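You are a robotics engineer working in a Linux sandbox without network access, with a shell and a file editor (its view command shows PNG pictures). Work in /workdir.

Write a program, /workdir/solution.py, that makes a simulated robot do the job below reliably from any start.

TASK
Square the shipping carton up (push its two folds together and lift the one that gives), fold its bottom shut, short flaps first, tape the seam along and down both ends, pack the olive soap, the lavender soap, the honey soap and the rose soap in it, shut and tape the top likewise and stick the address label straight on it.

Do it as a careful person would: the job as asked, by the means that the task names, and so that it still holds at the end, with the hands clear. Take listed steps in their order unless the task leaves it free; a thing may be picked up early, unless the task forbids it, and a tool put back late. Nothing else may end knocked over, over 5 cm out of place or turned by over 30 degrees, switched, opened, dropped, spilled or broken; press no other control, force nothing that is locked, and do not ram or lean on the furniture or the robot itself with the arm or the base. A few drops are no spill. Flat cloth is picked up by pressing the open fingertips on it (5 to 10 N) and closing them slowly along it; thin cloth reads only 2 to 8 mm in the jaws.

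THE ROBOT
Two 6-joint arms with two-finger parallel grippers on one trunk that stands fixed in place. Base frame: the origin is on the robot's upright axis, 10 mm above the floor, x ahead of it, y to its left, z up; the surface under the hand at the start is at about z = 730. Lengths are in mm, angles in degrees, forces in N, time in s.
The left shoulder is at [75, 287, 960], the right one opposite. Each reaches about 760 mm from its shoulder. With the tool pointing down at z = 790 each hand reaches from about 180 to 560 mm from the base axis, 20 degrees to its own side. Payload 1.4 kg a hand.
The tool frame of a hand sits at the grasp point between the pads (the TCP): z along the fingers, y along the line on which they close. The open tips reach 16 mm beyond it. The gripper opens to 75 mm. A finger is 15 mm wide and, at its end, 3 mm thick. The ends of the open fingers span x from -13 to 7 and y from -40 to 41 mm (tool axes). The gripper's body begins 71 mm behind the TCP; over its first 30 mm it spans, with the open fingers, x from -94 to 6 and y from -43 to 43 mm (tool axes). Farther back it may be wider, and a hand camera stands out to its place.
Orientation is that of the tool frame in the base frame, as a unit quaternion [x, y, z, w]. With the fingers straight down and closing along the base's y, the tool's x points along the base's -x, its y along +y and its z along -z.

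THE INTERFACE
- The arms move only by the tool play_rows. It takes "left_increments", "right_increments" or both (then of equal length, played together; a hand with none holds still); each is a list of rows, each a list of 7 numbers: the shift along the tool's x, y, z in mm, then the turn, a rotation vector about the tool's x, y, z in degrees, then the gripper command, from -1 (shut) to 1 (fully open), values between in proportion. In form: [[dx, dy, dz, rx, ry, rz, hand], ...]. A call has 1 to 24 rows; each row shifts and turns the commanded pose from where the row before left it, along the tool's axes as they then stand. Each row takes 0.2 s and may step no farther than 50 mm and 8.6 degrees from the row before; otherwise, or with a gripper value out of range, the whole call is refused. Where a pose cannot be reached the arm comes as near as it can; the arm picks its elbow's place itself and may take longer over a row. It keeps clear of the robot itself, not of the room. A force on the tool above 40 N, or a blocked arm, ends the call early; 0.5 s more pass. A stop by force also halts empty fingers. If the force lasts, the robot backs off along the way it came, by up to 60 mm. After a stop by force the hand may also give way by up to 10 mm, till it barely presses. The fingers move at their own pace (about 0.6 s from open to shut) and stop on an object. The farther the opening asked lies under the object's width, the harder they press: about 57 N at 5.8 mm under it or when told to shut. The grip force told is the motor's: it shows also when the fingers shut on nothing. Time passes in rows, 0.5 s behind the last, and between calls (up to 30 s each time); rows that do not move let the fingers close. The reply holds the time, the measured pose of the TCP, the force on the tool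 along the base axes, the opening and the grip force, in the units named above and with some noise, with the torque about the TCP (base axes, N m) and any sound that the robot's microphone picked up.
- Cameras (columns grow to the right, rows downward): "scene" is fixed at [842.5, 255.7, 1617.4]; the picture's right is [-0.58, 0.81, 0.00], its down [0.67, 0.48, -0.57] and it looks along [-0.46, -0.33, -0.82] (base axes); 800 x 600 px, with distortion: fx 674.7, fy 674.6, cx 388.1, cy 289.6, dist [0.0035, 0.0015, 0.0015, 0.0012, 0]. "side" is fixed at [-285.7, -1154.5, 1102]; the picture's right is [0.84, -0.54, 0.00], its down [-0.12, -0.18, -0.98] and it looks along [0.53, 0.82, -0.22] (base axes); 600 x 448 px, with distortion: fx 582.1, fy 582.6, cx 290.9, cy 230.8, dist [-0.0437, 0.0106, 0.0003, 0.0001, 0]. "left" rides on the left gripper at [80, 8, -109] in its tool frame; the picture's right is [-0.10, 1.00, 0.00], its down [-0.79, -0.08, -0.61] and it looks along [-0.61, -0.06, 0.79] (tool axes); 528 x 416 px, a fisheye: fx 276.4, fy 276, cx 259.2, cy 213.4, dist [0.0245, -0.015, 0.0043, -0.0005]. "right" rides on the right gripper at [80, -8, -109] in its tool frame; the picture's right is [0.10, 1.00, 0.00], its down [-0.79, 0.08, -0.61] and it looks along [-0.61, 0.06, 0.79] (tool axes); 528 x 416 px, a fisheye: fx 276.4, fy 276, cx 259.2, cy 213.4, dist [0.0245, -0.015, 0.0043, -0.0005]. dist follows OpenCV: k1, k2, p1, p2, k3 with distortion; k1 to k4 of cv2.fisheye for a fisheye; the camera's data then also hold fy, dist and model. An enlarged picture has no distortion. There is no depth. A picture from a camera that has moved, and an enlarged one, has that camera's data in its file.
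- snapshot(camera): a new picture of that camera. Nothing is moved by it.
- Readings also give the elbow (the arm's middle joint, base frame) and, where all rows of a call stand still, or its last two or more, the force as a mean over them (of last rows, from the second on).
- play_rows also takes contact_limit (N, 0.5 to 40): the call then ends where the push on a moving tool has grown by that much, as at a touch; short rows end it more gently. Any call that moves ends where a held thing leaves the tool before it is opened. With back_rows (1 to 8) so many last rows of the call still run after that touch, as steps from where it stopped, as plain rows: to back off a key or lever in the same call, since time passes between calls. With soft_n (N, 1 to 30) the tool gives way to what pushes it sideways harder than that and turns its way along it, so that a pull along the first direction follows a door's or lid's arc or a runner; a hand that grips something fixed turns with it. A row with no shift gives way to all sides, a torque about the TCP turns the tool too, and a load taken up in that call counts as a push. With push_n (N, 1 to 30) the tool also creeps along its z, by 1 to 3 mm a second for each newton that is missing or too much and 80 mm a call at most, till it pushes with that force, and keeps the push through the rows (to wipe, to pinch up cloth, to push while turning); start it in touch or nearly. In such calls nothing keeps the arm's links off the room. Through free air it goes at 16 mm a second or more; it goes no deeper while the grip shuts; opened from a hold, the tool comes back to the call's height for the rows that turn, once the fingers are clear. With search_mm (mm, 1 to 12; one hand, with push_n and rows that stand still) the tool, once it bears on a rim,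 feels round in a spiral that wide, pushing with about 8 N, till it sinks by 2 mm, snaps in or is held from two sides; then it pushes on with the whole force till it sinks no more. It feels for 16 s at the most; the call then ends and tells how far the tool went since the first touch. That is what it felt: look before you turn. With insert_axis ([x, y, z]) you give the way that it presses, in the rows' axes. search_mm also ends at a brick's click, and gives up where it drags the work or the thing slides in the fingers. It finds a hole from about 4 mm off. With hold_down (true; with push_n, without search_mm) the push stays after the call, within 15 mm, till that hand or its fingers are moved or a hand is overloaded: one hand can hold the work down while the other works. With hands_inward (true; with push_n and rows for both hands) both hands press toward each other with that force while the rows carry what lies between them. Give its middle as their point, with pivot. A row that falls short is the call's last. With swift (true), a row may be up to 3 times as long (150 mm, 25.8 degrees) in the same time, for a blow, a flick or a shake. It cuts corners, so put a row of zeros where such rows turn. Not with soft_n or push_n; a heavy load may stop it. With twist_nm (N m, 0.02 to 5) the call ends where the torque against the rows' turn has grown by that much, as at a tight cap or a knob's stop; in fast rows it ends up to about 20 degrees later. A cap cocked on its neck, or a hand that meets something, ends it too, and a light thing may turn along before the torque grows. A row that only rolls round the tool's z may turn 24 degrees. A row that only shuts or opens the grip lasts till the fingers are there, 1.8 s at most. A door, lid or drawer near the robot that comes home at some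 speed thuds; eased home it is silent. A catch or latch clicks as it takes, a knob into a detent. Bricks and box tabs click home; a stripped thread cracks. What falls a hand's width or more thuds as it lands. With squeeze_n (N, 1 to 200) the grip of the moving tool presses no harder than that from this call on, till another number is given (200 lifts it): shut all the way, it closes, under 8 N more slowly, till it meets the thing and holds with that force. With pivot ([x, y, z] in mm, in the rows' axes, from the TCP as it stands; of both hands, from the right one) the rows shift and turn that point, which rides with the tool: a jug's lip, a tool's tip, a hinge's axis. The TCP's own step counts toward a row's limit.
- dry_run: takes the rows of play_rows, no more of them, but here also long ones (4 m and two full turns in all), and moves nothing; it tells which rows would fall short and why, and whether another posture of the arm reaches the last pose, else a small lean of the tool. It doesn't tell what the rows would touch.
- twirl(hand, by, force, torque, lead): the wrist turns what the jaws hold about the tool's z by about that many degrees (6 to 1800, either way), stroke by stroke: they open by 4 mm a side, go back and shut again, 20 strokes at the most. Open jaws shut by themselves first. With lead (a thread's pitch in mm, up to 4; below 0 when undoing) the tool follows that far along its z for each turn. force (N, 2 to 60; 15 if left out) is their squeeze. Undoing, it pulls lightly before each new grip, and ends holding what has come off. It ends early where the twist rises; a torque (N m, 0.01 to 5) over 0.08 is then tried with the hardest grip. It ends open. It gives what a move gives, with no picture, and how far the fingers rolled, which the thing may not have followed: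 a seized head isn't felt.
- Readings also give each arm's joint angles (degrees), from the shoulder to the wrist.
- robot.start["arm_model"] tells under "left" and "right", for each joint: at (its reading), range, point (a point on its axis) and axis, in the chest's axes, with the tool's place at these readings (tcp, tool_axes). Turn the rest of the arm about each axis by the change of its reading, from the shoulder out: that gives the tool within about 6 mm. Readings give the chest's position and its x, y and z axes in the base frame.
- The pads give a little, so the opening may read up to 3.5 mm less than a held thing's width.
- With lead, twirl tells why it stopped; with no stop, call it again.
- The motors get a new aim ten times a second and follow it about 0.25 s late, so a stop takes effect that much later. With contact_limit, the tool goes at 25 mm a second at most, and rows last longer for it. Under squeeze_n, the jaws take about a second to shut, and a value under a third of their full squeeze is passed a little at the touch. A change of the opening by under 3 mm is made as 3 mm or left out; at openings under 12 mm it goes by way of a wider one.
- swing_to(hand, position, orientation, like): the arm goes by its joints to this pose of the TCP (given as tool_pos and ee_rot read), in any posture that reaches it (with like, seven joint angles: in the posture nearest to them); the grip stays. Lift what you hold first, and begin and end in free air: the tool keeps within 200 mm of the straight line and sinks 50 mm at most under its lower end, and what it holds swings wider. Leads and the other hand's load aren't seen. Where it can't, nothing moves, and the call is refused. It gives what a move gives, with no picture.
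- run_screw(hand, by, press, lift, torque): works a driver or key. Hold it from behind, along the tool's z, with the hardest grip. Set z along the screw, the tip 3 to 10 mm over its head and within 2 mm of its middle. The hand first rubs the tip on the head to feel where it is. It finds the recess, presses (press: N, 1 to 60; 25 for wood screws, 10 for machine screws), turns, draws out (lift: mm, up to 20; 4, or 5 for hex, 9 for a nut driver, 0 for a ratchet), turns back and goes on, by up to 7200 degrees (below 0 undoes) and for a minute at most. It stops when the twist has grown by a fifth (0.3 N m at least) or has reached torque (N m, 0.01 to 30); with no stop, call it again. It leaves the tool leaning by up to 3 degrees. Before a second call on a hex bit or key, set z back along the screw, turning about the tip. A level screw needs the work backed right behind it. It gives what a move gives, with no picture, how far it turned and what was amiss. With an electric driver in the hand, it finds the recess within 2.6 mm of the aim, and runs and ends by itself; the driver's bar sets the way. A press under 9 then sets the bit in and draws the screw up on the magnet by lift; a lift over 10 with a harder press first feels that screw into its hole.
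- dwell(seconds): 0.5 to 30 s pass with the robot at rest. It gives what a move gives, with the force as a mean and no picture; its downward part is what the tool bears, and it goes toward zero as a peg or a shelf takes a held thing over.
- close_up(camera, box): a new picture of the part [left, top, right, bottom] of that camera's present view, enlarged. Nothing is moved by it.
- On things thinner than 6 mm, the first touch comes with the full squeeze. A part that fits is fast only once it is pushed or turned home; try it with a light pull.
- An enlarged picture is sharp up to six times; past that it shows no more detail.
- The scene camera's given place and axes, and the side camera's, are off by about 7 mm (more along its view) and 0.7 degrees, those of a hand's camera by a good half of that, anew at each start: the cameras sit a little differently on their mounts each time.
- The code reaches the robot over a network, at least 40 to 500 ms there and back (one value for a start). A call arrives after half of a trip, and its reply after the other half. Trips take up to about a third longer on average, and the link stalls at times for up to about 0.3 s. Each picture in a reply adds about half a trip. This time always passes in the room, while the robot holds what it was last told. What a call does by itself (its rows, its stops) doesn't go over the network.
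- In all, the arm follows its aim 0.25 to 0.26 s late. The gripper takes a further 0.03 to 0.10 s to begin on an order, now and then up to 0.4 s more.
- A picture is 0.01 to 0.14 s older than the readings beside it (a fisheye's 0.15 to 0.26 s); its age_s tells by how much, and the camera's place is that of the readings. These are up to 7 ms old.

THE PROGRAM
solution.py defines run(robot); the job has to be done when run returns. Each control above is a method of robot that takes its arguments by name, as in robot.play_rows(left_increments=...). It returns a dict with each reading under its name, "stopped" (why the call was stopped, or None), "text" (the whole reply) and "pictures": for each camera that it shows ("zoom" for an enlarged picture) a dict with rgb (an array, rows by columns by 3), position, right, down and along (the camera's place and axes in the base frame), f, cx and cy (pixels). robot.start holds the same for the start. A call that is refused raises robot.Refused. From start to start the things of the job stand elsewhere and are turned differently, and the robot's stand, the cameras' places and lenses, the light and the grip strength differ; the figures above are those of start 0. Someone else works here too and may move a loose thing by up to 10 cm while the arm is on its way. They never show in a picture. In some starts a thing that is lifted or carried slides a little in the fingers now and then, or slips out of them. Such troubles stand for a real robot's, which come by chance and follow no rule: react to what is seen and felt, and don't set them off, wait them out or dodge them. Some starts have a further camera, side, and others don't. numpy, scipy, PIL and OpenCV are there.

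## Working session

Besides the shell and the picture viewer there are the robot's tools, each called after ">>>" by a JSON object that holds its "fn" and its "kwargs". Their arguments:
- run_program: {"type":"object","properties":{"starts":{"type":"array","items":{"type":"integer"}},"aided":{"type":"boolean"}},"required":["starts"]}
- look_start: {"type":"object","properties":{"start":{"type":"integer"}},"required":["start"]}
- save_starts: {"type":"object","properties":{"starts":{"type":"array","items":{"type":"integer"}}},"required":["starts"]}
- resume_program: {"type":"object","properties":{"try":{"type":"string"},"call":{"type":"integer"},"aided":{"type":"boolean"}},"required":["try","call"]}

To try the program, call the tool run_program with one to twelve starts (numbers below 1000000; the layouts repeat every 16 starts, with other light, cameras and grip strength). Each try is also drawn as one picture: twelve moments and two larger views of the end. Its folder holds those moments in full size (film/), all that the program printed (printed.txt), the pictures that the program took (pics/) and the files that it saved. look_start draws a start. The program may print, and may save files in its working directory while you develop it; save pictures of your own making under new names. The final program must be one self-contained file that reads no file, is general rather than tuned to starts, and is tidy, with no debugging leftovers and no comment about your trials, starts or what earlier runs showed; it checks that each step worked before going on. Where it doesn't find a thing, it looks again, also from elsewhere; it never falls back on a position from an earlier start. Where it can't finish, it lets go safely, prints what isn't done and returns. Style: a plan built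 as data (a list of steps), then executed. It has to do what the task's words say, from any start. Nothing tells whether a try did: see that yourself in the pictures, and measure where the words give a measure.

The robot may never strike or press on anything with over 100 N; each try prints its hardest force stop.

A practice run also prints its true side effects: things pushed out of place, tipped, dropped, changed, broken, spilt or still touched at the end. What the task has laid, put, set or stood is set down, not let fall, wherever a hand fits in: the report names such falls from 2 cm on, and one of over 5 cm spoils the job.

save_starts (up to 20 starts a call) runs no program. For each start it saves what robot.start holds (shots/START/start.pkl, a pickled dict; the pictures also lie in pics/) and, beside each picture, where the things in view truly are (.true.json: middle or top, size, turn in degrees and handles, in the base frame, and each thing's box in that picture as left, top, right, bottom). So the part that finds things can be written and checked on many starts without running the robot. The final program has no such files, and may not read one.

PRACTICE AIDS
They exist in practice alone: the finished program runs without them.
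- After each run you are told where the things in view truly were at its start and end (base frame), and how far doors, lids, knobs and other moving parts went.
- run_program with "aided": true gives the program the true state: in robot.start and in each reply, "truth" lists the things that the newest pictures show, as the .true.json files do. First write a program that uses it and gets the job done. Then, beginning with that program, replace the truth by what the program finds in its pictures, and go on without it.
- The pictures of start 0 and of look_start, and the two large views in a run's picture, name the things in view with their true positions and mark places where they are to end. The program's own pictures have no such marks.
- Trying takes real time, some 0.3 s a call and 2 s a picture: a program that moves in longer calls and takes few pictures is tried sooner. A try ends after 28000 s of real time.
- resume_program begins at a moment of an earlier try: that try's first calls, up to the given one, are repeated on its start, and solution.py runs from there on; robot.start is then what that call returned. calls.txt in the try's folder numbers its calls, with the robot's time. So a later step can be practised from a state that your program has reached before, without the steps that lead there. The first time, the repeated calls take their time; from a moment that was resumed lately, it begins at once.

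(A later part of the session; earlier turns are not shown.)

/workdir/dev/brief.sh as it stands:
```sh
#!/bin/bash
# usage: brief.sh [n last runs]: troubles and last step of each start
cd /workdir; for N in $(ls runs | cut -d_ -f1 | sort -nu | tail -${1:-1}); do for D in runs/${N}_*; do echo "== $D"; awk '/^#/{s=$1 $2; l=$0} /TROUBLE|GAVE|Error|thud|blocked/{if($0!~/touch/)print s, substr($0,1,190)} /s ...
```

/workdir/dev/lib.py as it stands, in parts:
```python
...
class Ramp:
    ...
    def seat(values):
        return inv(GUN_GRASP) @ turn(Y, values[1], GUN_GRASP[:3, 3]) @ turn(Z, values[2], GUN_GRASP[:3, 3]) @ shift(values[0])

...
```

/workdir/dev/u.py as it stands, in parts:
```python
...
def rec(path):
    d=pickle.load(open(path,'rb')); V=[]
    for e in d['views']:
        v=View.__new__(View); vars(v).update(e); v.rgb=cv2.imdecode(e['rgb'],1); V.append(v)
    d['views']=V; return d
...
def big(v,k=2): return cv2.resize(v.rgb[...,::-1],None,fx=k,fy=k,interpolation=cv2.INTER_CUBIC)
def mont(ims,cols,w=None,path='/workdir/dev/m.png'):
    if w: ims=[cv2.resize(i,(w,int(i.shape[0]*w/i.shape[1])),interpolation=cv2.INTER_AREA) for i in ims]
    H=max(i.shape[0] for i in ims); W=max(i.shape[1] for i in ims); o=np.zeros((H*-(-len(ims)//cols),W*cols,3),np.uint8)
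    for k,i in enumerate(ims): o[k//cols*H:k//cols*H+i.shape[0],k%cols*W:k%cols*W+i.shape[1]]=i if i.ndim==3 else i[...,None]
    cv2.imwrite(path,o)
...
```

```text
truly, at the start (base frame, mm): shipping carton middle [442.0, -265.0, 745.0], turned -53.0 degrees; olive soap middle [426.0, -40.0, 759.0], turned 149.0 degrees; shipping carton inside top [411.0, -289.0, 821.0], turned -53.0 degrees; lavender soap middle [389.0, 200.0, 759.0], turned -176.0 degrees; honey soap middle [569.0, 176.0, 759.0], turned 146.0 degrees; rose soap middle [340.0, 56.0, 759.0], turned -107.0 degrees; address label middle [612.0, 9.0, 818.0], turned -130.0 degrees; shipping carton left wall middle [421.0, -237.0, 751.0], turned to 2.0 degrees (shut 90.0, open 0.0); shipping carton left bottom flap middle [357.0, -285.0, 751.0], turned to 0.0 degrees (shut 90.0, open 0.0); shipping carton left top flap middle [485.0, -189.0, 751.0], turned to 0.0 degrees (shut 90.0, open 0.0); shipping carton front bottom flap middle [375.0, -315.0, 745.0], turned to 0.0 degrees (shut 90.0, open 0.0); shipping carton front top flap middle [509.0, -214.0, 745.0], turned to 0.0 degrees (shut 90.0, open 0.0); label feeder middle [641.0, -15.0, 780.0], turned -130.0 degrees; shipping carton back wall middle [533.0, -384.0, 754.0], turned to 178.0 degrees (shut 90.0, open 0.0); shipping carton back bottom flap middle [466.0, -435.0, 754.0], turned to 0.0 degrees (shut 90.0, open 0.0); shipping carton back top flap middle [600.0, -334.0, 754.0], turned to 0.0 degrees (shut 90.0, open 0.0)
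truly, at the end (base frame, mm): shipping carton middle [539.0, -95.0, 790.0], turned -53.0 degrees; olive soap middle [522.0, -174.0, 766.0], turned -51.0 degrees; shipping carton inside top [477.0, -141.0, 751.0], turned -53.0 degrees; lavender soap middle [458.0, -93.0, 766.0], turned 126.0 degrees; honey soap middle [527.0, -181.0, 799.0], turned 129.0 degrees; rose soap middle [464.0, -92.0, 799.0], turned 124.0 degrees; address label middle [431.0, -146.0, 838.0], turned -142.0 degrees; shipping carton back top flap middle [450.0, -169.0, 836.0], turned to 90.3 degrees (shut 90.0, open 0.0); shipping carton back wall middle [419.0, -192.0, 790.0], turned to 92.4 degrees (shut 90.0, open 0.0); shipping carton right top flap middle [522.0, -203.0, 832.0], turned to 89.9 degrees (shut 90.0, open 0.0); shipping carton left top flap middle [436.0, -84.0, 832.0], turned to 89.9 degrees (shut 90.0, open 0.0); shipping carton front top flap middle [508.0, -118.0, 836.0], turned to 90.3 degrees (shut 90.0, open 0.0); shipping carton back bottom flap middle [450.0, -169.0, 745.0], turned to 90.0 degrees (shut 90.0, open 0.0); shipping carton right wall middle [546.0, -233.0, 790.0], turned to 87.6 degrees (shut 90.0, open 0.0); shipping carton left wall middle [412.0, -54.0, 790.0], turned to 87.6 degrees (shut 90.0, open 0.0); shipping carton right bottom flap middle [522.0, -203.0, 748.0], turned to 89.7 degrees (shut 90.0, open 0.0)
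truly, parts that move: shipping carton left wall turns from 90 (shut) to 0 (open) degrees: 2 at the start, 2 to 135 on the way, 87.6 at the end; shipping carton left bottom flap turns from 90 (shut) to 0 (open) degrees: 0 at the start, 0 to 119.4 on the way, 89.7 at the end; shipping carton left top flap turns from 90 (shut) to 0 (open) degrees: 0 at the start, 0 to 101 on the way, 89.9 at the end; shipping carton front bottom flap turns from 90 (shut) to 0 (open) degrees: 0 at the start, -1.8 to 90.3 on the way, 90 at the end; shipping carton front top flap turns from 90 (shut) to 0 (open) degrees: 0 at the start, -0.8 to 90.3 on the way, 90.3 at the end; shipping carton back wall turns from 90 (shut) to 0 (open) degrees: 178 at the start, 45 to 178 on the way, 92.4 at the end; shipping carton back bottom flap turns from 90 (shut) to 0 (open) degrees: 0 at the start, -5.5 to 90.3 on the way, 90 at the end; shipping carton back top flap turns from 90 (shut) to 0 (open) degrees: 0 at the start, -1.9 to 90.3 on the way, 90.3 at the end

start 156: the program ran to its end; ended at 1357 s after 683 calls; force stops 0; side effects: none; picture: runs/089_start156/film.png
truly, at the start (base frame, mm): olive soap middle [591.0, 196.0, 761.0], turned 173.0 degrees; shipping carton inside top [508.0, -110.0, 823.0], turned -116.0 degrees; lavender soap middle [419.0, 137.0, 761.0], turned 16.0 degrees; honey soap middle [568.0, 60.0, 761.0], turned 77.0 degrees; rose soap middle [496.0, 291.0, 761.0], turned 67.0 degrees; address label middle [704.0, 11.0, 820.0], turned -95.0 degrees; shipping carton back bottom flap middle [403.0, -226.0, 756.0], turned to 0.0 degrees (shut 90.0, open 0.0); shipping carton front bottom flap middle [468.0, -91.0, 747.0], turned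 to 0.0 degrees (shut 90.0, open 0.0); shipping carton right bottom flap middle [391.0, -259.0, 749.0], turned to -0.0 degrees (shut 90.0, open 0.0); shipping carton left bottom flap middle [487.0, -61.0, 753.0], turned to 0.0 degrees (shut 90.0, open 0.0); shipping carton back wall middle [478.0, -262.0, 756.0], turned to 178.0 degrees (shut 90.0, open 0.0); shipping carton right wall middle [463.0, -294.0, 749.0], turned to 2.0 degrees (shut 90.0, open 0.0); shipping carton left wall middle [559.0, -96.0, 753.0], turned to 2.0 degrees (shut 90.0, open 0.0); shipping carton back top flap middle [554.0, -299.0, 756.0], turned to 0.0 degrees (shut 90.0, open 0.0); shipping carton right top flap middle [535.0, -329.0, 749.0], turned to -0.0 degrees (shut 90.0, open 0.0); shipping carton front top flap middle [619.0, -164.0, 747.0], turned to 0.0 degrees (shut 90.0, open 0.0)
truly, at the end (base frame, mm): shipping carton middle [511.0, -141.0, 792.0], turned -57.0 degrees; olive soap middle [485.0, -218.0, 769.0], turned 124.0 degrees; shipping carton inside top [447.0, -183.0, 753.0], turned -57.0 degrees; lavender soap middle [435.0, -135.0, 769.0], turned 124.0 degrees; honey soap middle [500.0, -222.0, 802.0], turned 121.0 degrees; rose soap middle [433.0, -130.0, 802.0], turned 126.0 degrees; address label middle [396.0, -189.0, 841.0], turned -148.0 degrees; shipping carton back top flap middle [418.0, -210.0, 838.0], turned to 90.2 degrees (shut 90.0, open 0.0); shipping carton back wall middle [386.0, -231.0, 792.0], turned to 92.6 degrees (shut 90.0, open 0.0); shipping carton right top flap middle [488.0, -249.0, 834.0], turned to 89.9 degrees (shut 90.0, open 0.0); shipping carton left top flap middle [410.0, -124.0, 834.0], turned to 89.9 degrees (shut 90.0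, open 0.0); shipping carton front top flap middle [479.0, -162.0, 838.0], turned to 90.3 degrees (shut 90.0, open 0.0); shipping carton right wall middle [510.0, -280.0, 792.0], turned to 87.4 degrees (shut 90.0, open 0.0); shipping carton back bottom flap middle [418.0, -210.0, 747.0], turned to 90.0 degrees (shut 90.0, open 0.0); shipping carton left wall middle [387.0, -93.0, 792.0], turned to 87.4 degrees (shut 90.0, open 0.0); shipping carton right bottom flap middle [488.0, -249.0, 750.0], turned to 89.7 degrees (shut 90.0, open 0.0)
truly, parts that move: shipping carton back bottom flap turns from 90 (shut) to 0 (open) degrees: 0 at the start, -3.3 to 90.3 on the way, 90 at the end; shipping carton front bottom flap turns from 90 (shut) to 0 (open) degrees: 0 at the start, -1.9 to 90.3 on the way, 90 at the end; shipping carton right bottom flap turns from 90 (shut) to 0 (open) degrees: -0 at the start, -0 to 129.3 on the way, 89.7 at the end; shipping carton left bottom flap turns from 90 (shut) to 0 (open) degrees: 0 at the start, 0 to 116.1 on the way, 89.7 at the end; shipping carton back wall turns from 90 (shut) to 0 (open) degrees: 178 at the start, 45 to 178 on the way, 92.6 at the end; shipping carton right wall turns from 90 (shut) to 0 (open) degrees: 2 at the start, 2 to 135 on the way, 87.4 at the end; shipping carton left wall turns from 90 (shut) to 0 (open) degrees: 2 at the start, 2 to 135 on the way, 87.4 at the end; shipping carton back top flap turns from 90 (shut) to 0 (open) degrees: 0 at the start, -2 to 90.3 on the way, 90.2 at the end

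start 157: the program ran to its end; ended at 1165 s after 693 calls; force stops 0; side effects: so label is still touched; picture: runs/089_start157/film.png
truly, at the start (base frame, mm): shipping carton middle [392.0, -241.0, 745.0], turned -9.0 degrees; olive soap middle [334.0, -3.0, 759.0], turned -22.0 degrees; shipping carton inside top [386.0, -280.0, 821.0], turned -9.0 degrees; lavender soap middle [289.0, 152.0, 759.0], turned -20.0 degrees; honey soap middle [448.0, -3.0, 759.0], turned -97.0 degrees; rose soap middle [529.0, 157.0, 759.0], turned 97.0 degrees; address label middle [555.0, -39.0, 818.0], turned -71.0 degrees; shipping carton left wall middle [358.0, -236.0, 751.0], turned to 2.0 degrees (shut 90.0, open 0.0); shipping carton left top flap middle [370.0, -157.0, 751.0], turned to 0.0 degrees (shut 90.0, open 0.0); shipping carton front top flap middle [406.0, -159.0, 745.0], turned to 0.0 degrees (shut 90.0, open 0.0); shipping carton left bottom flap middle [345.0, -315.0, 751.0], turned to 0.0 degrees (shut 90.0, open 0.0); shipping carton front bottom flap middle [379.0, -324.0, 745.0], turned to 0.0 degrees (shut 90.0, open 0.0); shipping carton back wall middle [540.0, -265.0, 754.0], turned to 178.0 degrees (shut 90.0, open 0.0); shipping carton back top flap middle [554.0, -182.0, 754.0], turned to 0.0 degrees (shut 90.0, open 0.0); shipping carton back bottom flap middle [527.0, -348.0, 754.0], turned to 0.0 degrees (shut 90.0, open 0.0); shipping carton right bottom flap middle [562.0, -350.0, 747.0], turned to -0.0 degrees (shut 90.0, open 0.0)
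truly, at the end (base frame, mm): shipping carton middle [533.0, -244.0, 790.0], turned -71.0 degrees; olive soap middle [489.0, -314.0, 766.0], turned 109.0 degrees; shipping carton inside top [460.0, -269.0, 751.0], turned -71.0 degrees; lavender soap middle [461.0, -210.0, 766.0], turned -73.0 degrees; honey soap middle [501.0, -321.0, 799.0], turned 113.0 degrees; rose soap middle [464.0, -222.0, 799.0], turned -70.0 degrees; address label middle [317.0, -258.0, 985.0], turned -177.0 degrees; shipping carton back top flap middle [426.0, -287.0, 836.0], turned to 90.2 degrees (shut 90.0, open 0.0); shipping carton back wall middle [390.0, -300.0, 790.0], turned to 92.6 degrees (shut 90.0, open 0.0); shipping carton left top flap middle [439.0, -202.0, 832.0], turned to 89.9 degrees (shut 90.0, open 0.0); shipping carton right top flap middle [484.0, -342.0, 832.0], turned to 89.9 degrees (shut 90.0, open 0.0); shipping carton front top flap middle [497.0, -256.0, 836.0], turned to 90.2 degrees (shut 90.0, open 0.0); shipping carton left wall middle [425.0, -166.0, 790.0], turned to 87.4 degrees (shut 90.0, open 0.0); shipping carton back bottom flap middle [426.0, -287.0, 745.0], turned to 90.0 degrees (shut 90.0, open 0.0); shipping carton right wall middle [497.0, -377.0, 790.0], turned to 87.4 degrees (shut 90.0, open 0.0); shipping carton left bottom flap middle [439.0, -202.0, 748.0], turned to 89.7 degrees (shut 90.0, open 0.0)
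truly, parts that move: shipping carton left wall turns from 90 (shut) to 0 (open) degrees: 2 at the start, 2 to 134.4 on the way, 87.4 at the end; shipping carton left top flap turns from 90 (shut) to 0 (open) degrees: 0 at the start, 0 to 101 on the way, 89.9 at the end; shipping carton front top flap turns from 90 (shut) to 0 (open) degrees: 0 at the start, -1.5 to 90.3 on the way, 90.2 at the end; shipping carton left bottom flap turns from 90 (shut) to 0 (open) degrees: 0 at the start, 0 to 124.8 on the way, 89.7 at the end; shipping carton front bottom flap turns from 90 (shut) to 0 (open) degrees: 0 at the start, -1.9 to 90.3 on the way, 90 at the end; shipping carton back wall turns from 90 (shut) to 0 (open) degrees: 178 at the start, 45.6 to 178 on the way, 92.6 at the end; shipping carton back top flap turns from 90 (shut) to 0 (open) degrees: 0 at the start, -2 to 90.3 on the way, 90.2 at the end; shipping carton back bottom flap turns from 90 (shut) to 0 (open) degrees: 0 at the start, -6.3 to 90.3 on the way, 90 at the end
Could not smooth the label down: the label is not on the carton
Could not smooth the label down: the label is not on the carton
Could not smooth the label down: the label is not on the carton
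Could not smooth the label down: the label is not on the carton

start 159: the program ran to its end; ended at 1309 s after 691 calls; force stops 0; side effects: none; picture: runs/089_start159/film.png
truly, at the start (base frame, mm): shipping carton middle [371.0, -282.0, 747.0], turned -12.0 degrees; olive soap middle [279.0, -11.0, 762.0], turned -34.0 degrees; shipping carton inside top [363.0, -321.0, 824.0], turned -12.0 degrees; lavender soap middle [301.0, 153.0, 762.0], turned 93.0 degrees; honey soap middle [473.0, -40.0, 762.0], turned -30.0 degrees; rose soap middle [486.0, 67.0, 762.0], turned -26.0 degrees; address label middle [592.0, -61.0, 820.0], turned -75.0 degrees; shipping carton left wall middle [337.0, -275.0, 753.0], turned to 2.0 degrees (shut 90.0, open 0.0); shipping carton left top flap middle [354.0, -197.0, 753.0], turned to 0.0 degrees (shut 90.0, open 0.0); shipping carton front top flap middle [389.0, -200.0, 747.0], turned to 0.0 degrees (shut 90.0, open 0.0); shipping carton left bottom flap middle [320.0, -353.0, 753.0], turned to 0.0 degrees (shut 90.0, open 0.0); shipping carton front bottom flap middle [354.0, -364.0, 747.0], turned to 0.0 degrees (shut 90.0, open 0.0); shipping carton back wall middle [518.0, -313.0, 756.0], turned to 178.0 degrees (shut 90.0, open 0.0); shipping carton back top flap middle [535.0, -231.0, 756.0], turned to 0.0 degrees (shut 90.0, open 0.0); shipping carton back bottom flap middle [501.0, -395.0, 756.0], turned to 0.0 degrees (shut 90.0, open 0.0); shipping carton right bottom flap middle [536.0, -399.0, 750.0], turned to -0.0 degrees (shut 90.0, open 0.0)
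truly, at the end (base frame, mm): shipping carton middle [458.0, -336.0, 793.0], turned -82.0 degrees; olive soap middle [398.0, -402.0, 769.0], turned 98.0 degrees; shipping carton inside top [382.0, -346.0, 753.0], turned -82.0 degrees; lavender soap middle [391.0, -295.0, 769.0], turned -83.0 degrees; honey soap middle [396.0, -404.0, 802.0], turned -81.0 degrees; rose soap middle [381.0, -299.0, 802.0], turned 99.0 degrees; address label middle [346.0, -361.0, 840.0], turned -171.0 degrees; shipping carton back top flap middle [344.0, -358.0, 838.0], turned to 90.2 degrees (shut 90.0, open 0.0); shipping carton left top flap middle [374.0, -276.0, 834.0], turned to 89.9 degrees (shut 90.0, open 0.0); shipping carton front top flap middle [420.0, -341.0, 838.0], turned to 90.2 degrees (shut 90.0, open 0.0); shipping carton back wall middle [306.0, -363.0, 793.0], turned to 92.6 degrees (shut 90.0, open 0.0); shipping carton right top flap middle [390.0, -423.0, 834.0], turned to 89.9 degrees (shut 90.0, open 0.0); shipping carton left wall middle [367.0, -239.0, 793.0], turned to 87.4 degrees (shut 90.0, open 0.0); shipping carton left bottom flap middle [374.0, -276.0, 751.0], turned to 89.7 degrees (shut 90.0, open 0.0); shipping carton back bottom flap middle [344.0, -358.0, 747.0], turned to 90.0 degrees (shut 90.0, open 0.0); shipping carton right wall middle [397.0, -460.0, 793.0], turned to 87.4 degrees (shut 90.0, open 0.0)
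truly, parts that move: shipping carton left wall turns from 90 (shut) to 0 (open) degrees: 2 at the start, 2 to 135 on the way, 87.4 at the end; shipping carton left top flap turns from 90 (shut) to 0 (open) degrees: 0 at the start, 0 to 101.1 on the way, 89.9 at the end; shipping carton front top flap turns from 90 (shut) to 0 (open) degrees: 0 at the start, -1.5 to 90.3 on the way, 90.2 at the end; shipping carton left bottom flap turns from 90 (shut) to 0 (open) degrees: 0 at the start, 0 to 117 on the way, 89.7 at the end; shipping carton front bottom flap turns from 90 (shut) to 0 (open) degrees: 0 at the start, -1.9 to 90.3 on the way, 90 at the end; shipping carton back wall turns from 90 (shut) to 0 (open) degrees: 178 at the start, 45 to 178 on the way, 92.6 at the end; shipping carton back top flap turns from 90 (shut) to 0 (open) degrees: 0 at the start, -2 to 90.3 on the way, 90.2 at the end; shipping carton back bottom flap turns from 90 (shut) to 0 (open) degrees: 0 at the start, -4.4 to 90.3 on the way, 90 at the end
```

```bash
cd /workdir; cp -r src old/src_089; dev/brief.sh | cut -c1-170; sed -n '/^#26/,$p' runs/089_start157/log.txt | cut -c1-200; cat src/j_label.py; ls runs/089_start157/*.png | tail -12
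```

```text
== runs/089_start144
#16[357] TROUBLE [379] stopped in row 3 (left hand): the held thing left the tool; the commanded pose is now the measured one @pack>carry_soap>move>play
#16[357]   [404] heard: thud / stopped in row 7 (left hand): the held thing left the tool
#16[357] TROUBLE [404] stopped in row 7 (left hand): the held thing left the tool; the commanded pose is now the measured one @pack>carry_soap>leave_soap>travel>swing>mov
#29 [703] end   stuck -25,-39,1 0.95 
== runs/089_start147
#19[473] TROUBLE [481] the rose soap is not in the fingers @pack>carry_soap
#29 [714] end   stuck -2,-38,-1 0.96 
== runs/089_start148
#29 [666] end   stuck -31,35,1 0.96 1 short
== runs/089_start149
#2[60] TROUBLE [69] the olive soap was out of reach @make_room
#2[60] TROUBLE [90] stopped in row 2 (right hand): the held thing left the tool; the commanded pose is now the measured one @make_room>fetch_soap>shift_soap>carry_soap>le
#2[60] TROUBLE [111] the olive has been moved @make_room>shift_soap>carry_soap>hover>confirm
#2[60] TROUBLE [179] stopped in row 3 (right hand): the held thing left the tool; the commanded pose is now the measured one @make_room>shift_soap>carry_soap>move>play
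#2[60] GAVE UP
#2 [60] 115s move the soaps out of the way  
== runs/089_start151
#11[208] TROUBLE [234] stopped in row 6 (right hand): the held thing left the tool; the commanded pose is now the measured one @tape>take_gun>move>play
#18[424] TROUBLE [432] the honey has been moved @pack>carry_soap>hover>confirm
#29 [694] end   stuck -24,36,0 0.96 
== runs/089_start152
#29 [685] end   stuck 2,-39,0 0.95 1 short
== runs/089_start153
#29 [624] end   stuck -27,-46,0 0.95 
== runs/089_start154
#29 [673] end   stuck -28,41,1 0.96 
== runs/089_start155
#29 [657] end   stuck -29,-41,0 0.94 
== runs/089_start156
#29 [683] end   stuck -25,-47,-1 0.97 
== runs/089_start157
#27[655] TROUBLE [659] the label is not on the carton @smooth_label>see_label
#27[655] TROUBLE [669] the label is not on the carton @smooth_label>see_label
#27[655] TROUBLE [679] the label is not on the carton @smooth_label>see_label
#27[655] TROUBLE [689] the label is not on the carton @smooth_label>see_label
#27[655] GAVE UP
#27 [655] 1120s smooth the label down   stuck -93,-75,30 0.36 1 short
== runs/089_start159
#29 [691] end   stuck 2,-41,1 0.97 
#26 [620] 1051s stick the label on
  [623] label r d 1,-1,0 q 100/0
  site label 460,-280 -70 d 8
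[629] clasp |l 421,-163,819 e-12,19,-26 8d F-9,17,1 M6,0,6 w0.0 |r 491,-397,812 e22,-29,-19 12d F7,-13,2 M-14,-5,0 w0.0
  [636] carton l 463,-282,-72 d 3,2,-2 a 90,90,90,90 true 90,90,?,90 sh 90/87 q 84/2
  label right [15 -1 35] 0 23
  label right [15 -1 35] 0 23
[641] shut |r 528,-65,836 e4,1,8 3d F-3,-2,4 M18,-2,31 w0.2
  label slip 0,1,8,38 39 0.72 0.0
#27 [655] 1120s smooth the label down
  stuck -58,-68,14 0.38
TROUBLE [659] the label is not on the carton @smooth_label>see_label
  [666] carton r 462,-281,-71 d -2,-1,0 a 92,90,92,90 true 90,90,90,90 sh 90/87 q 84/2
  stuck -95,-84,43 0.35
TROUBLE [669] the label is not on the carton @smooth_label>see_label
  [676] carton r 463,-280,-71 d 0,2,0 a 92,90,92,90 true 90,90,90,90 sh 90/87 q 83/2
  stuck -56,-57,31 0.0
TROUBLE [679] the label is not on the carton @smooth_label>see_label
  [686] carton r 462,-282,-71 d 1,-2,1 a 92,90,92,90 true 90,90,90,90 sh 90/87 q 84/2
  stuck -93,-75,30 0.36
TROUBLE [689] the label is not on the carton @smooth_label>see_label
GAVE UP


# ---------------------------------------------------------------- the label

LABEL_TIP = vec(-28, 0, 0)  # where the fingertips hold it, from its middle
PINCHES = np.array(list(product(range(-45, 46, 15), (1, -1), (5, 15, 25, 35))))  # skew, way, dip
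LABEL_BALLS = np.array([(x, y, 0, 18) for x in (-25, 0, 25) for y in (-15, 15)], float)
SHEET = block(HERE, (-45, -30, -0.5), (45, 30, 0.5))
DABBING = ON_TOP[::3]
DABS = [(x, y * (-1)**k) for k, x in enumerate((36, 12, -12, -36)) for y in (-20, 0, 20)]
LABEL_SPOTS = np.array([turn(Z, way) @ shift(x, y) for way, x, y in product((0, 180), (-25, 0), (-38, 38))])


def label_grasp(skew, way, dip):
    """The tool on the label's free end, one finger above and one below it."""
    return touching(LABEL_TIP, rotv(Z * skew) @ axes(X * cs(dip) - Z * sn(dip), way * Z))


def peel_ways(feeder):
    """For each pinch, the way to the label's free end and off the feeder with it."""
    stops = feeder @ np.array([shift(x, 0, 75 + z) for x, z in ((-50, 0), (0, 0), (-80, 8), (-90, 50))])
    return np.array([stops @ label_grasp(*pinch) for pinch in PINCHES])


def lay_ways(top):
    """For each pinch and spot, the way that lays the label on the carton, its far end first, and leaves it."""
    stops = top @ LABEL_SPOTS[:, None] @ [shift(x, 0, z) for x, z in ((14, 80), (14, 42), (4, 24), (0, 4), (-30, 8), (-45, 50))]
    return np.array([stops @ label_grasp(skew, way, 32) for skew, way, _ in PINCHES])


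def label_ways(job, box):
    """The hand that takes the label, its ways off the feeder and onto the carton, and where the label is to lie."""
    rig, top = job.rig, box @ shift(0, 0, job.rim + 4)
    peels, lays = peel_ways(job.scene["label"]), lay_ways(top)
    room = Room(rig.table, rig.solids("label", "carton") + carton_solids(box, job.rim, job.flaps))
    marks = np.array([np.minimum(room.ease(side, peels, 30)[:, None], Room(rig.table, rig.solids("carton"))
                                 .ease(side, np.concatenate(lays), 12).reshape(lays.shape[:2])) for side in SIDES])
    check(marks.max() > 8, "no hand has a clear way to the label")
    dislike = np.abs(PINCHES) @ (0.1, 0, 0.1)
    side, k, spot = np.unravel_index(np.where(marks < 8, -999, marks - dislike[:, None]).argmax(), marks.shape)
    if box is job.box: log('  label', SIDES[side], PINCHES[k], spot, round(marks[side, k, spot]))
    return SIDES[side], peels[k], lays[k, spot], top @ LABEL_SPOTS[spot]


def clear_feeder(job):
    """Slide the shut carton aside where it blocks the way to the label."""
    rig = job.rig
    job.see("label")
    if possible(label_ways, job, job.box):
        return
    boxes = sites(rig, range(340, 501, 20), range(-380, 121, 25), range(-100, -49, 10))
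    feeder = [block(job.scene["label"], (-300, -60, 0), (0, 60, 75))]
    dislike = (wanting(np.min([space(rig, [blend(job.box, box, s) for box in boxes], BOX_BODY) for s in (0.5, 1)], axis=0), 12, 40)
               + wanting(job.scene.inland(carried(boxes, BOX_BODY)).min(1), 0, 30)
               + 2 * wanting(distance(carried(boxes, BOX_BODY), feeder).min(1), -30, 50) + remoteness(boxes, job.box) / 40)

    def rehearse(box):
        label_ways(job, box)
        clasp_ways(rig, *shove_way(job.sites["work"], box, job.rim))

    shove_box(job, first_workable(boxes, dislike, rehearse, "label the carton"), lambda: label_ways(job, job.box))


def label_slip(job, side, seat):
    """See, by the other hand's camera, how far the label has slid and turned in the fingers."""
    flat, across = job.rig[side].pose @ seat, unit(np.cross(Z, seat[2, :3]))
    droop, views = 4 - math.degrees(math.asin(seat[2, 2])), []

    def sheet(values):
        return apply(flat @ turn(across, values[3], LABEL_TIP) @ slid(pose(LABEL_TIP), values), corners(SHEET) - LABEL_TIP)

    for _ in range(3):
        view = job.watch([OTHER[side]], sheet((30, 0, 0, droop)), 66, 280, views, 0.5 * flat[:3, 0])
        views.append(view)
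        values, shown, amiss = fit([view], [[evidence(view, paper_look)]], lambda v: [[sheet(v)]], (0, 0, 0, droop),
                                   (3, 3, 4, 5), stiffness=vec(3, 3, 20, 1))
        record(job, 'seat', [view], flat=flat, across=across, got=values)
        log('  label slip', I(values), round(droop), round(shown, 2), round(amiss, 2))
        if shown > 0.25 and amiss < 0.15:
            return slid(pose(LABEL_TIP), values) @ pose(-LABEL_TIP)
    view = job.watch([OTHER[side]], apply(job.scene["label"], corners(LABEL[0])), 68, 330)
    if settle([view], [([evidence(view, paper_look)], LABEL)], job.scene["label"])[1] > 0.6:
        job.rig[side].release()
        raise Trouble("the label has stayed on the feeder")
    return HERE


def dab_ways(spot, places):
    """A fingertip's poses over the label and at some places on it, for many attitudes of the hand."""
    return spot @ np.array([shift(*places[0], 50)] + [shift(x, y) for x, y in places]) @ DABBING[:, None]


def pin_label(job, side, spot):
    """Hold the laid end of the label down; tells the pose from which the hand came."""
    rig = job.rig
    over, on = rig.room(side, "carton").choose(side, dab_ways(spot, [(28, 0)]), "the label", dislike=30 * DABBING[:, 2, 2])
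    rig.grip({side: 0})
    rig.travel(side, over)
    rig.move({side: on}, speed=40)
    rig.move({side: on}, push={side: (-4 * Z, TIP)})
    return over


def peel_label(job):
    """Draw the label off the feeder; tells the hand, the label's pose in it, and its way and spot on the carton."""
    rig = job.rig
    clear_feeder(job)
    side, peel, lay, spot = label_ways(job, job.box)
    job.approach({side: peel}, 30)
    rig.move({side: peel[1]}, speed=50)
    rig.grip({side: 0})
    DEV(job, 'shut', [side], peel[1][:3, 3], 260)
    rig.move({side: peel[2:]}, speed=40)
    rig[side].take("label", inv(label_grasp(0, 1, 0)), 0, (0, 0, 0), LABEL_BALLS)
    return side, inv(peel[1]) @ job.scene["label"] @ shift(0, 0, 75), inv(spot) @ lay, inv(job.box) @ spot


def stick_label(job):
    """Lay the label on the carton and draw the fingers out from under it."""
    rig = job.rig
    if job.label is not None:
        return
    if not any(rig[side].holds for side in SIDES):
        job.peeled = peel_label(job)
    side, seat, lay, spot = job.peeled
    spot, other = job.box @ spot, OTHER[side]
    lay = spot @ inv(label_slip(job, side, seat)) @ lay
    job.free(other, lay)
    rig.travel(side, lay[0])
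    rig.move({side: lay[1:4]}, speed=40)
    rig[side].release()
    job.label, away = spot, {side: lay[5]}
    with suppress(Trouble):
        away[other] = pin_label(job, other, spot)
    DEV(job, 'laid', (), spot[:3, 3], 260)
    rig.grip({side: 12})
    rig.move({side: lay[4]}, speed=30)
    rig.ease_off(*SIDES)
    rig.move(away, speed=60)


def see_label(job):
    """Find the label on the carton."""
    view = job.watch(SIDES, apply(job.label, corners(SHEET)), 70, 280)
    job.label, shown, _ = settle([view], [([evidence(view, paper_look)], [SHEET])], job.label)
    record(job, 'stuck', [view]); log('  stuck', rel(job.box, job.label), round(shown, 2))
    check(shown > 0.6, "the label is not on the carton")


def smooth_label(job):
    rig = job.rig
    see_label(job)
    ways = dab_ways(job.label, DABS)
    side, k = job.either_hand(ways[:, (0, 1, -1)], "the label", 0, 30 * DABBING[:, 2, 2])
    job.approach({side: ways[k]}, 0)
    rig.move({side: [shift(0, 0, up) @ T for T in ways[k, 1:] for up in (10, 0, 0, 0, 0, 10)]}, speed=120,
             push={side: (np.outer((0, 0, 4, 4, 0, 0) * len(DABS), -Z), TIP)})
    rig.move({side: shift(0, 0, 50) @ ways[k, -1]})
    see_label(job)
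    check(abs(wrap(heading((inv(job.box) @ job.label)[:, 0]), 180)) < 8, "the label is not straight")
runs/089_start157/030_scene_both.png
runs/089_start157/031_scene_roll.png
runs/089_start157/032_scene_roll.png
runs/089_start157/033_scene_roll.png
runs/089_start157/034_scene_clasp.png
runs/089_start157/035_scene_shut.png
runs/089_start157/036_scene_laid.png
runs/089_start157/037_scene_fail.png
runs/089_start157/038_scene_fail.png
runs/089_start157/039_scene_fail.png
runs/089_start157/040_scene_fail.png
runs/089_start157/film.png
```

```bash
cd /workdir; D=runs/089_start157; grep -h "label slip" runs/08[059]*/log.txt | tr '\n' ';'; ls $D/rec_06*; cd dev; python3 - <<'E'
from u import *
D='../runs/089_start157/'
ims=[cv2.imread(D+f) for f in ('035_scene_shut.png','036_scene_laid.png','037_scene_fail.png')]
for f in glob.glob(D+'rec_*seat.pkl')+sorted(glob.glob(D+'rec_*stuck.pkl'))[:2]:
    d=rec(f); ims.append(big(d['views'][0]))
mont(ims,3,620)
E
```

```text
  label slip -3,3,0,31 29 0.66 0.0;  label slip -1,-1,0,21 19 0.7 0.0;  label slip -4,-1,5,39 39 0.54 0.0;  label slip 1,2,0,29 29 0.66 0.0;  label slip -1,-3,0,20 19 0.71 0.0;  label slip -2,9,0,29 29 0.51 0.0;  label slip 6,2,-1,34 29 0.73 0.0;  label slip -1,2,-1,20 19 0.72 0.0;  label slip 1,2,0,18 19 0.69 0.0;  label slip 2,-11,0,38 39 0.69 0.0;  label slip -1,3,0,18 19 0.74 0.0;  label slip -4,-2,0,29 29 0.63 0.0;  label slip 0,-1,0,30 29 0.49 0.0;  label slip -3,-1,0,30 29 0.66 0.0;  label slip -1,-2,0,21 19 0.69 0.0;  label slip 2,-5,-1,37 39 0.67 0.0;  label slip -2,3,0,29 29 0.64 0.0;  label slip -2,-2,0,40 39 0.68 0.0;  label slip -1,3,0,29 29 0.58 0.01;  label slip 0,-4,0,30 29 0.71 0.0;  label slip -3,-2,0,20 19 0.71 0.0;  label slip -1,6,0,30 29 0.52 0.0;  label slip 0,1,8,38 39 0.72 0.0;  label slip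 1,-2,0,30 29 0.69 0.0;runs/089_start157/rec_0601_held.pkl
runs/089_start157/rec_0607_gun.pkl
runs/089_start157/rec_0611_carton.pkl
runs/089_start157/rec_0614_tape.pkl
runs/089_start157/rec_0618_tape.pkl
runs/089_start157/rec_0623_label.pkl
runs/089_start157/rec_0636_carton.pkl
runs/089_start157/rec_0646_seat.pkl
runs/089_start157/rec_0659_stuck.pkl
runs/089_start157/rec_0666_carton.pkl
runs/089_start157/rec_0669_stuck.pkl
runs/089_start157/rec_0676_carton.pkl
runs/089_start157/rec_0679_stuck.pkl
runs/089_start157/rec_0686_carton.pkl
runs/089_start157/rec_0689_stuck.pkl
```

View /workdir/dev/m.png

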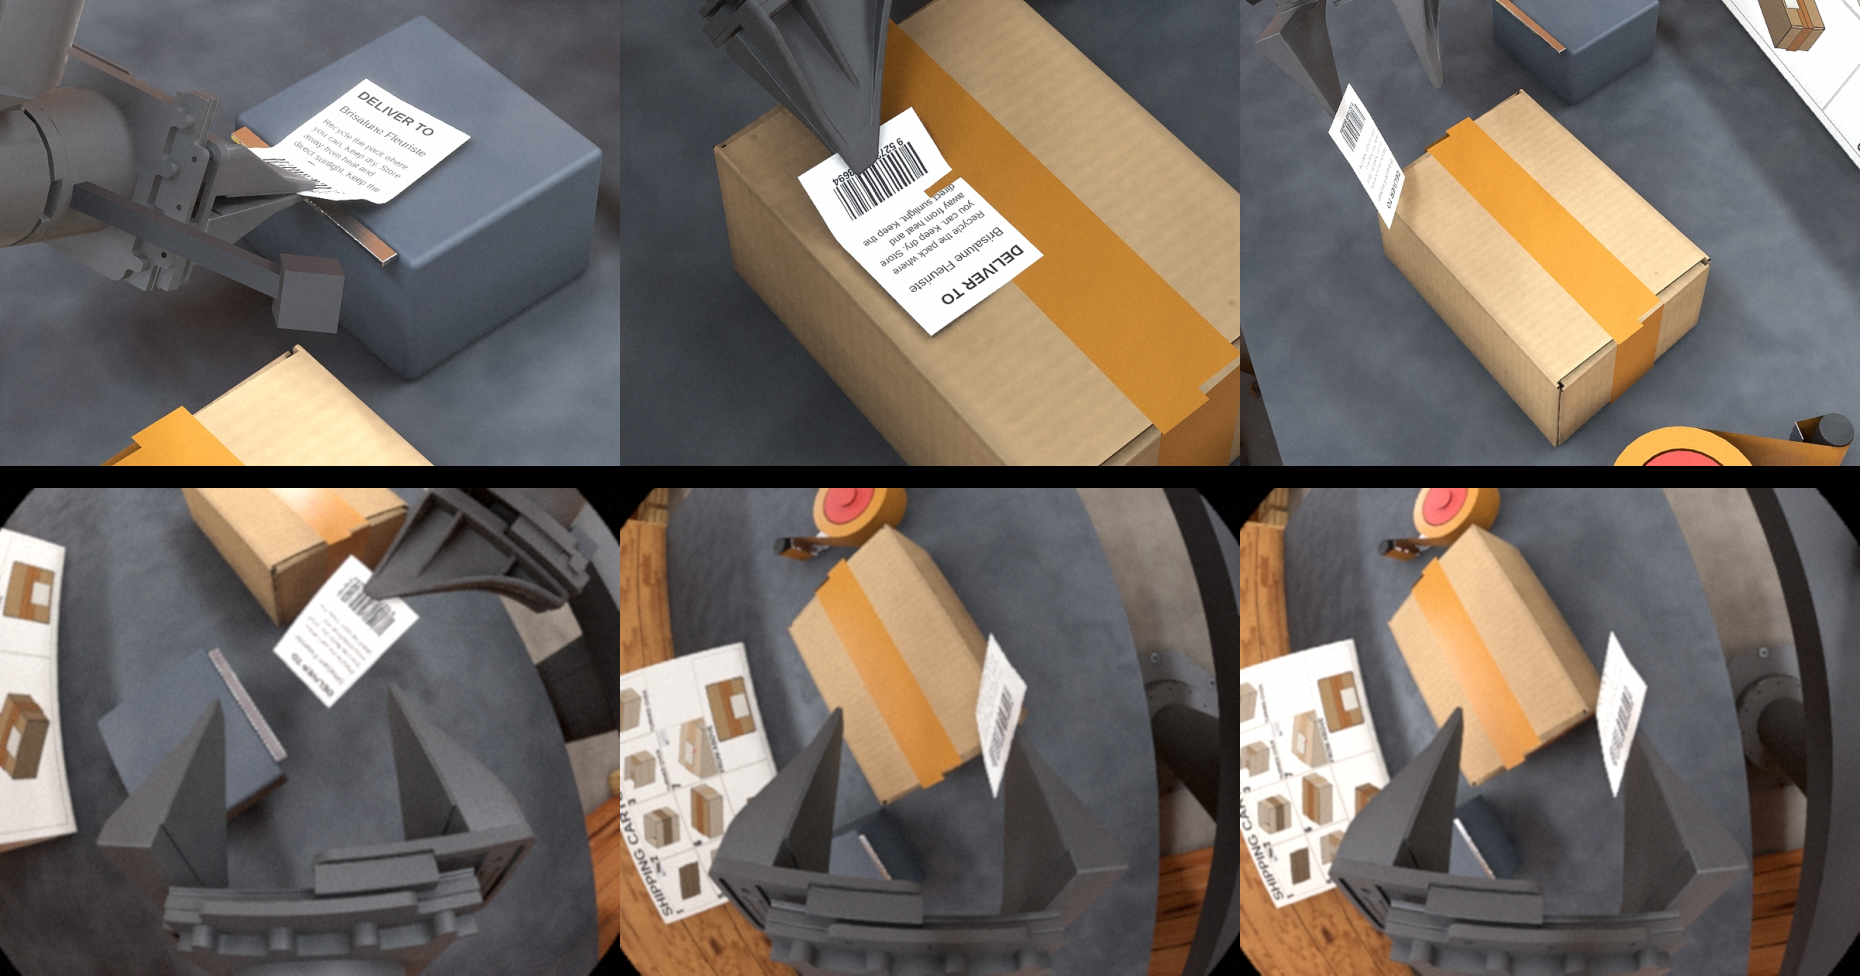

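```bash
cd /workdir; cat src/ab_room.py | sed -n '60,211p'; grep -n "ON_TOP" src/*.py | head; cat dev/k.py; sed -n '1,40p' dev/f.py
```

```text
    own = np.vstack([FINGERS, PALM])
    heights = normal @ ATTITUDES @ (own[:, :3] - TIP).T - own[:, 3]
    lowest = heights[:, :8].min(1)
    rise = (heights[:, 8:] - lowest[:, None]) / np.linalg.norm(own[8:, :3] - TIP, axis=1)
    return np.array([touching(-lowest[k] * normal, ATTITUDES[k]) for k in np.flatnonzero(rise.min(1) > sn(slope))])


def slipping(tips, normal):
    """How readily shut fingertips in these poses slide on a plane, from 0 to 1. They bite only when they lean sideways."""
    own = np.abs(normal @ tips[:, :3, :3])
    return np.maximum(step(own[:, 1], 0.6, 0.25), step(own[:, 0], 0.3, 0.55))


def placed(side, q, own):
    """Centres and radii of the arm's balls and of those that ride with the tool, at one or many postures."""
    frames = chain(side, q)
    tool = own[..., :3] @ np.swapaxes(frames[6][..., :3, :3], -1, -2) + frames[6][..., None, :3, 3]
    arm = np.stack([frames[j][..., :3, :3] @ ball[:3] + frames[j][..., :3, 3] for j, ball in ARM], axis=-2)
    return np.concatenate([tool, arm], axis=-2), np.r_[own.reshape(-1, *own.shape[-2:])[0, :, 3], [ball[3] for _, ball in ARM]]


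def opened(fingers, opening, *rest):
    """A hand's balls with its fingers at one or many openings."""
    own = np.vstack([fingers, *rest])
    spread = np.zeros(own.shape)
    spread[:len(fingers), 1] = np.resize((-0.5, 0.5), len(fingers))
    return own + np.multiply.outer(opening, spread)


def bulk(side, q, opening, load):
    return placed(side, q, opened(JAWS, opening, FIST, load))


def sweep(side, poses, opening, load=NO_LOAD, margin=0):
    """An arm's balls at some poses: their centres where they truly are and where the robot reckons, and their radii."""
    q = inverse(side, np.array(poses))[0]
    centres, radii = bulk(side, [q, q - ZERO_ERRORS[side]], opening, load)
    return centres.reshape(2, -1, 3), np.tile(radii + margin, len(q))


def hidden(eyes, points, centres, radii):
    """Whether a ball lies between each eye and each point."""
    line = points - eyes[..., None, :]
    off = centres - eyes[..., None, :]
    length = (line**2).sum(-1)[..., None]
    both = line @ np.swapaxes(off, -1, -2)
    s = np.clip(both / length, 0, 1)
    return ((off**2).sum(-1)[..., None, :] - 2 * s * both + s * s * length < radii**2).any(-1)


def distance(points, solids):
    """How far points lie outside the nearest of the solids (negative: inside)."""
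    least = np.full(np.shape(points)[:-1], 999.0)
    for inside, half in solids:
        d = np.abs(apply(inside, points)) - half
        least = np.minimum(least, np.linalg.norm(np.maximum(d, 0), axis=-1) + np.minimum(d.max(-1), 0))
    return least


def off_body(points, radii):
    """How far an arm's balls stay outside the zones that the robot keeps free round its beam and that arm's upper part."""
    lower, upper = (points[..., k - len(ARM), None, None, :] for k in (0, 1))
    line = lower + (upper - lower) * np.linspace(-1, 1, 4)[:, None]
    tips_and_camera = points[..., (0, 1, len(FINGERS) + len(PALM) - 1), None, :]
    return np.minimum((distance(points, [BEAM_CORE]) - 30 - np.maximum(radii, 22)).min(-1),
                      np.linalg.norm(tips_and_camera - line, axis=-1).min((-1, -2)) - 80)


def lattice(low, high, gap=45):
    return np.array(list(product(*(np.linspace(a, b, 2 + int((b - a) / gap)) for a, b in zip(low, high)))))


def carried(poses, points):
    """Points given in the axes of a pose, at each of many poses."""
    poses = np.asarray(poses)
    return np.asarray(points, float) @ np.swapaxes(poses[..., :3, :3], -1, -2) + poses[..., None, :3, 3]


class Room:
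    """The obstacles round one arm, and the force that its fingertips are to exert among them."""

    def __init__(self, table, solids, other=None, push=None):
        self.table, self.solids, self.other, self.push = table, solids, other, push

    def clearance(self, side, q, opening=0.0, load=NO_LOAD):
        own = opened(FINGERS, opening, PALM, load)
        points, radii = placed(side, q, own)
        least = (distance(points, self.solids) - radii).min(-1)
        # The table's height is known better than the rest, and the fingertips may touch it.
        least = np.minimum(least, 3 * (points[..., 16:, 2] - radii[16:] - self.table).min(-1))
        # The robot keeps the posture that is asked for off itself, not the one that results.
        asked = (q if self.push is None else leaned(side, q, [(self.push, TIP)])) - ZERO_ERRORS[side]
        least = np.minimum(least, off_body(*placed(side, asked, own)))
        if self.other is not None:
            for posture, others in zip((q, asked), self.other[0]):
                points, radii = bulk(side, posture, opening, load)
                gaps = (cdist(points.reshape(-1, 3), others) - self.other[1]).min(1)
                least = np.minimum(least, (gaps.reshape(points.shape[:-1]) - radii).min(-1))
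        return least

    def ease(self, side, paths, opening=0.0, load=NO_LOAD):
        """A mark for each path, from its least clearance and joint margin; one over zero can be gone."""
        paths = np.asarray(paths)
        if len(paths) > 1 and paths[..., 0, 0].size > 700:
            return np.concatenate([self.ease(side, half, opening, load) for half in np.array_split(paths, 2)])
        q, margin = inverse(side, paths)
        marks = 1.5 * margin.min(-1)
        fit = marks > 0
        if fit.any():
            both = np.stack([marks[fit], self.clearance(side, q[fit], opening, load).min(-1)])
            marks[fit] = np.minimum(both, 18).min(0) + 0.1 * np.minimum(both, 30).min(0) + 0.02 * np.minimum(both, 50).sum(0)
        return marks

    def choose(self, side, paths, what, opening=0.0, load=NO_LOAD, dislike=0.0, judged=slice(None)):
        """The easiest of some paths, judged by all or some of their poses."""
        paths = np.asarray(paths)
        marks = self.ease(side, paths[:, judged], opening, load)
        if marks.max() < 1:
            raise Trouble(f"the {side} hand has no clear way to {what}")
        return paths[np.where(marks < 1, -999, marks - dislike).argmax()]

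    def route(self, side, start, end, opening, load):
        """Poses to go through by the joints, from one pose to another."""
        ends = [start, end]
        near = [shift(0, 0, up) @ T @ shift(0, 0, -back) for T in ends for up, back in
                ((0, 60), (0, 130), (70, 0), (150, 0), (240, 0), (100, 80))]
        near += [pose(70 * level(way) + 80 * Z) @ T for T in ends for way in range(0, 360, 90)]
        q, margin = inverse(side, np.array(ends + near))
        high = [(a, *rest) for a in (q[0, 0], q[1, 0], 0) for rest in ((-5, 85, 55, 0, 0), (-25, 115, 45, 0, 0))]
        raised = [np.clip(a - lift, JOINT_LOW + 5, JOINT_HIGH - 5) for a in q[:2]
                  for lift in (vec(0, 15, 0, 0, 0, 0), vec(0, 35, 0, 0, 0, 0))]
        nodes = np.vstack([q[:2], q[2:][margin[2:] > 5], high, raised])
        at_ends = self.clearance(side, q[:2], opening, load) - 1
        needed = min(*at_ends, 2) - 3
        costs = np.abs((nodes[:, None] - nodes) * (1.5, 1.5, 1, 1, 1, 1)).max(-1) + 8
        least = np.full(costs.shape, np.nan)
        while True:
            before = dijkstra(costs, indices=0, return_predecessors=True)[1]
            way = [1]
            while way[0] != 0:
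                way.insert(0, before[way[0]])
            untried = [(a, b) for a, b in zip(way, way[1:]) if np.isnan(least[a, b])]
            if not untried:
                break
            for a, b in untried:
                steps = np.linspace(nodes[a], nodes[b], int(costs[a, b] / 2))
                clearance = self.clearance(side, steps, opening, load)
                wanted = (at_ends + 0.7 * np.abs(steps[:, None] - q[:2]).max(-1)).min(1, initial=25)
                least[a, b] = clearance.min()
                costs[a, b] += 20 * (wanted - clearance).max(initial=0) + 1000 * (least[a, b] < needed)
        check(least[way[:-1], way[1:]].min() >= needed, f"no way is clear for the {side} hand")
        return forward(side, nodes[way[1:]])
src/eb_square.py:12:ON_TOP = fingertips(Z, 25)
src/eb_square.py:80:    presses = np.concatenate([shift(x, y, 8 + min(5, (x + 110) / 30)) @ ON_TOP[::5] for x, y in product(places, (0, -35, 35))])
src/h_turn.py:65:    paths = np.array([pose(edge + far * way + up * Z) for far, up in ((0, 50), (0, 0), (60, 0), (60, 50))]) @ ON_TOP[:, None]
src/j_label.py:9:DABBING = ON_TOP[::3]
"""kjob(run,step): offline job from a kept state"""
import sys; sys.path.insert(0,'/workdir/dev')
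from f import *
import f as _f
def kjob(run,step):
    g={}; exec(_f._src.split("d=pickle.load")[0],g); S.log=print
    d=pickle.load(open(f'/workdir/runs/{run}/s{step}.pkl','rb')); return S.load_job(g['Fake'](d),f'{run}/s{step}')
def nearest(side,T,opening=0,n=4):
    q=inverse(side,T)[0]; own=np.vstack([FINGERS,PALM]); p,r=placed(side,q,own); d=distance(p,[BEAM])-r
    print('q',I(q),*[f"{k-len(own)}:{I(p[k])}/{r[k]:.0f}={d[k]:.0f}" for k in np.argsort(d)[:n]])
import glob
def rjob(run,n):
    """offline job from a record"""
    g={}; exec(_f._src.split("d=pickle.load")[0],g); S.log=print
    d=pickle.load(open(glob.glob(f'/workdir/runs/{run}/rec_{n:04d}*')[0],'rb')); job=S.Job(S.Spy(g['Fake'](d))); rig=job.rig
    for h in SIDES: vars(rig[h]).update(d['hands'][h])
    S.ZERO_ERRORS.update(d['zero']); rig.table=d['table']; rig.things=d['things']; st=dict(d['state']); vars(job.scene).update(st.pop('scene')); vars(job).update(st); return job
"""job(layout) = offline job on a cached scene"""
import os,sys,pickle,time; os.environ['OFFLINE']='1'; sys.path.insert(0,'/workdir'); sys.path.insert(0,'/workdir/dev')
_src=open('/workdir/dev/fake.py').read()
def mkjob(n,last=1):
    g={}; a=sys.argv; sys.argv=['',str(n),str(last)]; exec(_src.rsplit('print(f',1)[0],g); sys.argv=a; return g['job']
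from solution import *
import solution as S

def why(rig,side,P,opening=0,load=NO_LOAD,more={}):
    q,m=inverse(side,np.reshape(P,(-1,4,4))); print('  q',[I(a) for a in q[[0,-1]]],'margin',I(m))
    R={**{n:Room(0,s) for n,s in {**rig.things,'beam':[BEAM],**more}.items()},'table':Room(rig.table,[]),'arm':Room(0,[],rig.room(side).other)}
    print('  ',{n:I(c) for n,r in R.items() if (c:=r.clearance(side,q,opening,load)).min()<20})
def P3(T): return I([*T[:2,3],heading(T[:3,0])])
def fails(rig,f,*a,show=True):
    try: f(*a); return 'ok'
    except Trouble as e:
        G={f.f_code.co_name:dict(f.f_locals) for f,l in traceback.walk_tb(e.__traceback__)}
        if 'choose' not in G: return [k for k in G if k not in('<lambda>','check')][-1]+(str(G['berth_pose']['k'])+':'+I([G['berth_pose']['marks'].max()]) if 'berth_pose' in G else '')
        c=G['choose']
        if show: why(rig,c['side'],c['paths'][c['marks'].argmax()],c['opening'],more={'room':c['self'].solids})
        return f"{c['side'][0]}{c['marks'].max():.0f}n{c['paths'].shape[1]}"
def plot(job,pts=None,path='/workdir/dev/m.png'):
    im=np.full((350,560,3),255,np.uint8); px=lambda c:(((850,600)-c[:,:2])/2.3)[:,::-1].astype(np.int32)
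    for x in range(100,900,100): cv2.polylines(im,[px(np.array([[x,-900],[x,900]]))],0,(225,225,225) if x!=400 else (170,170,170))
    for y in range(-700,600,100): cv2.polylines(im,[px(np.array([[0,y],[900,y]]))],0,(225,225,225) if y else (170,170,170))
    for n,sol in {**job.rig.things,'walls':moved([block(HERE,(0,0,0),(840,-1390,1))],job.scene.corner),'b':[BEAM]}.items():
        for s in sol: cv2.polylines(im,[cv2.convexHull(px(corners(s)))],True,(0,160,0) if n in SOAP_HUES else (0,0,0))
        if n in SOAP_HUES: cv2.putText(im,n[0],tuple(int(a) for a in px(corners(s)).mean(0)),0,.4,(0,0,0))
    for p in ([] if pts is None else px(pts)): cv2.circle(im,tuple(int(a) for a in p),2,(0,0,255),-1)
    return im
```

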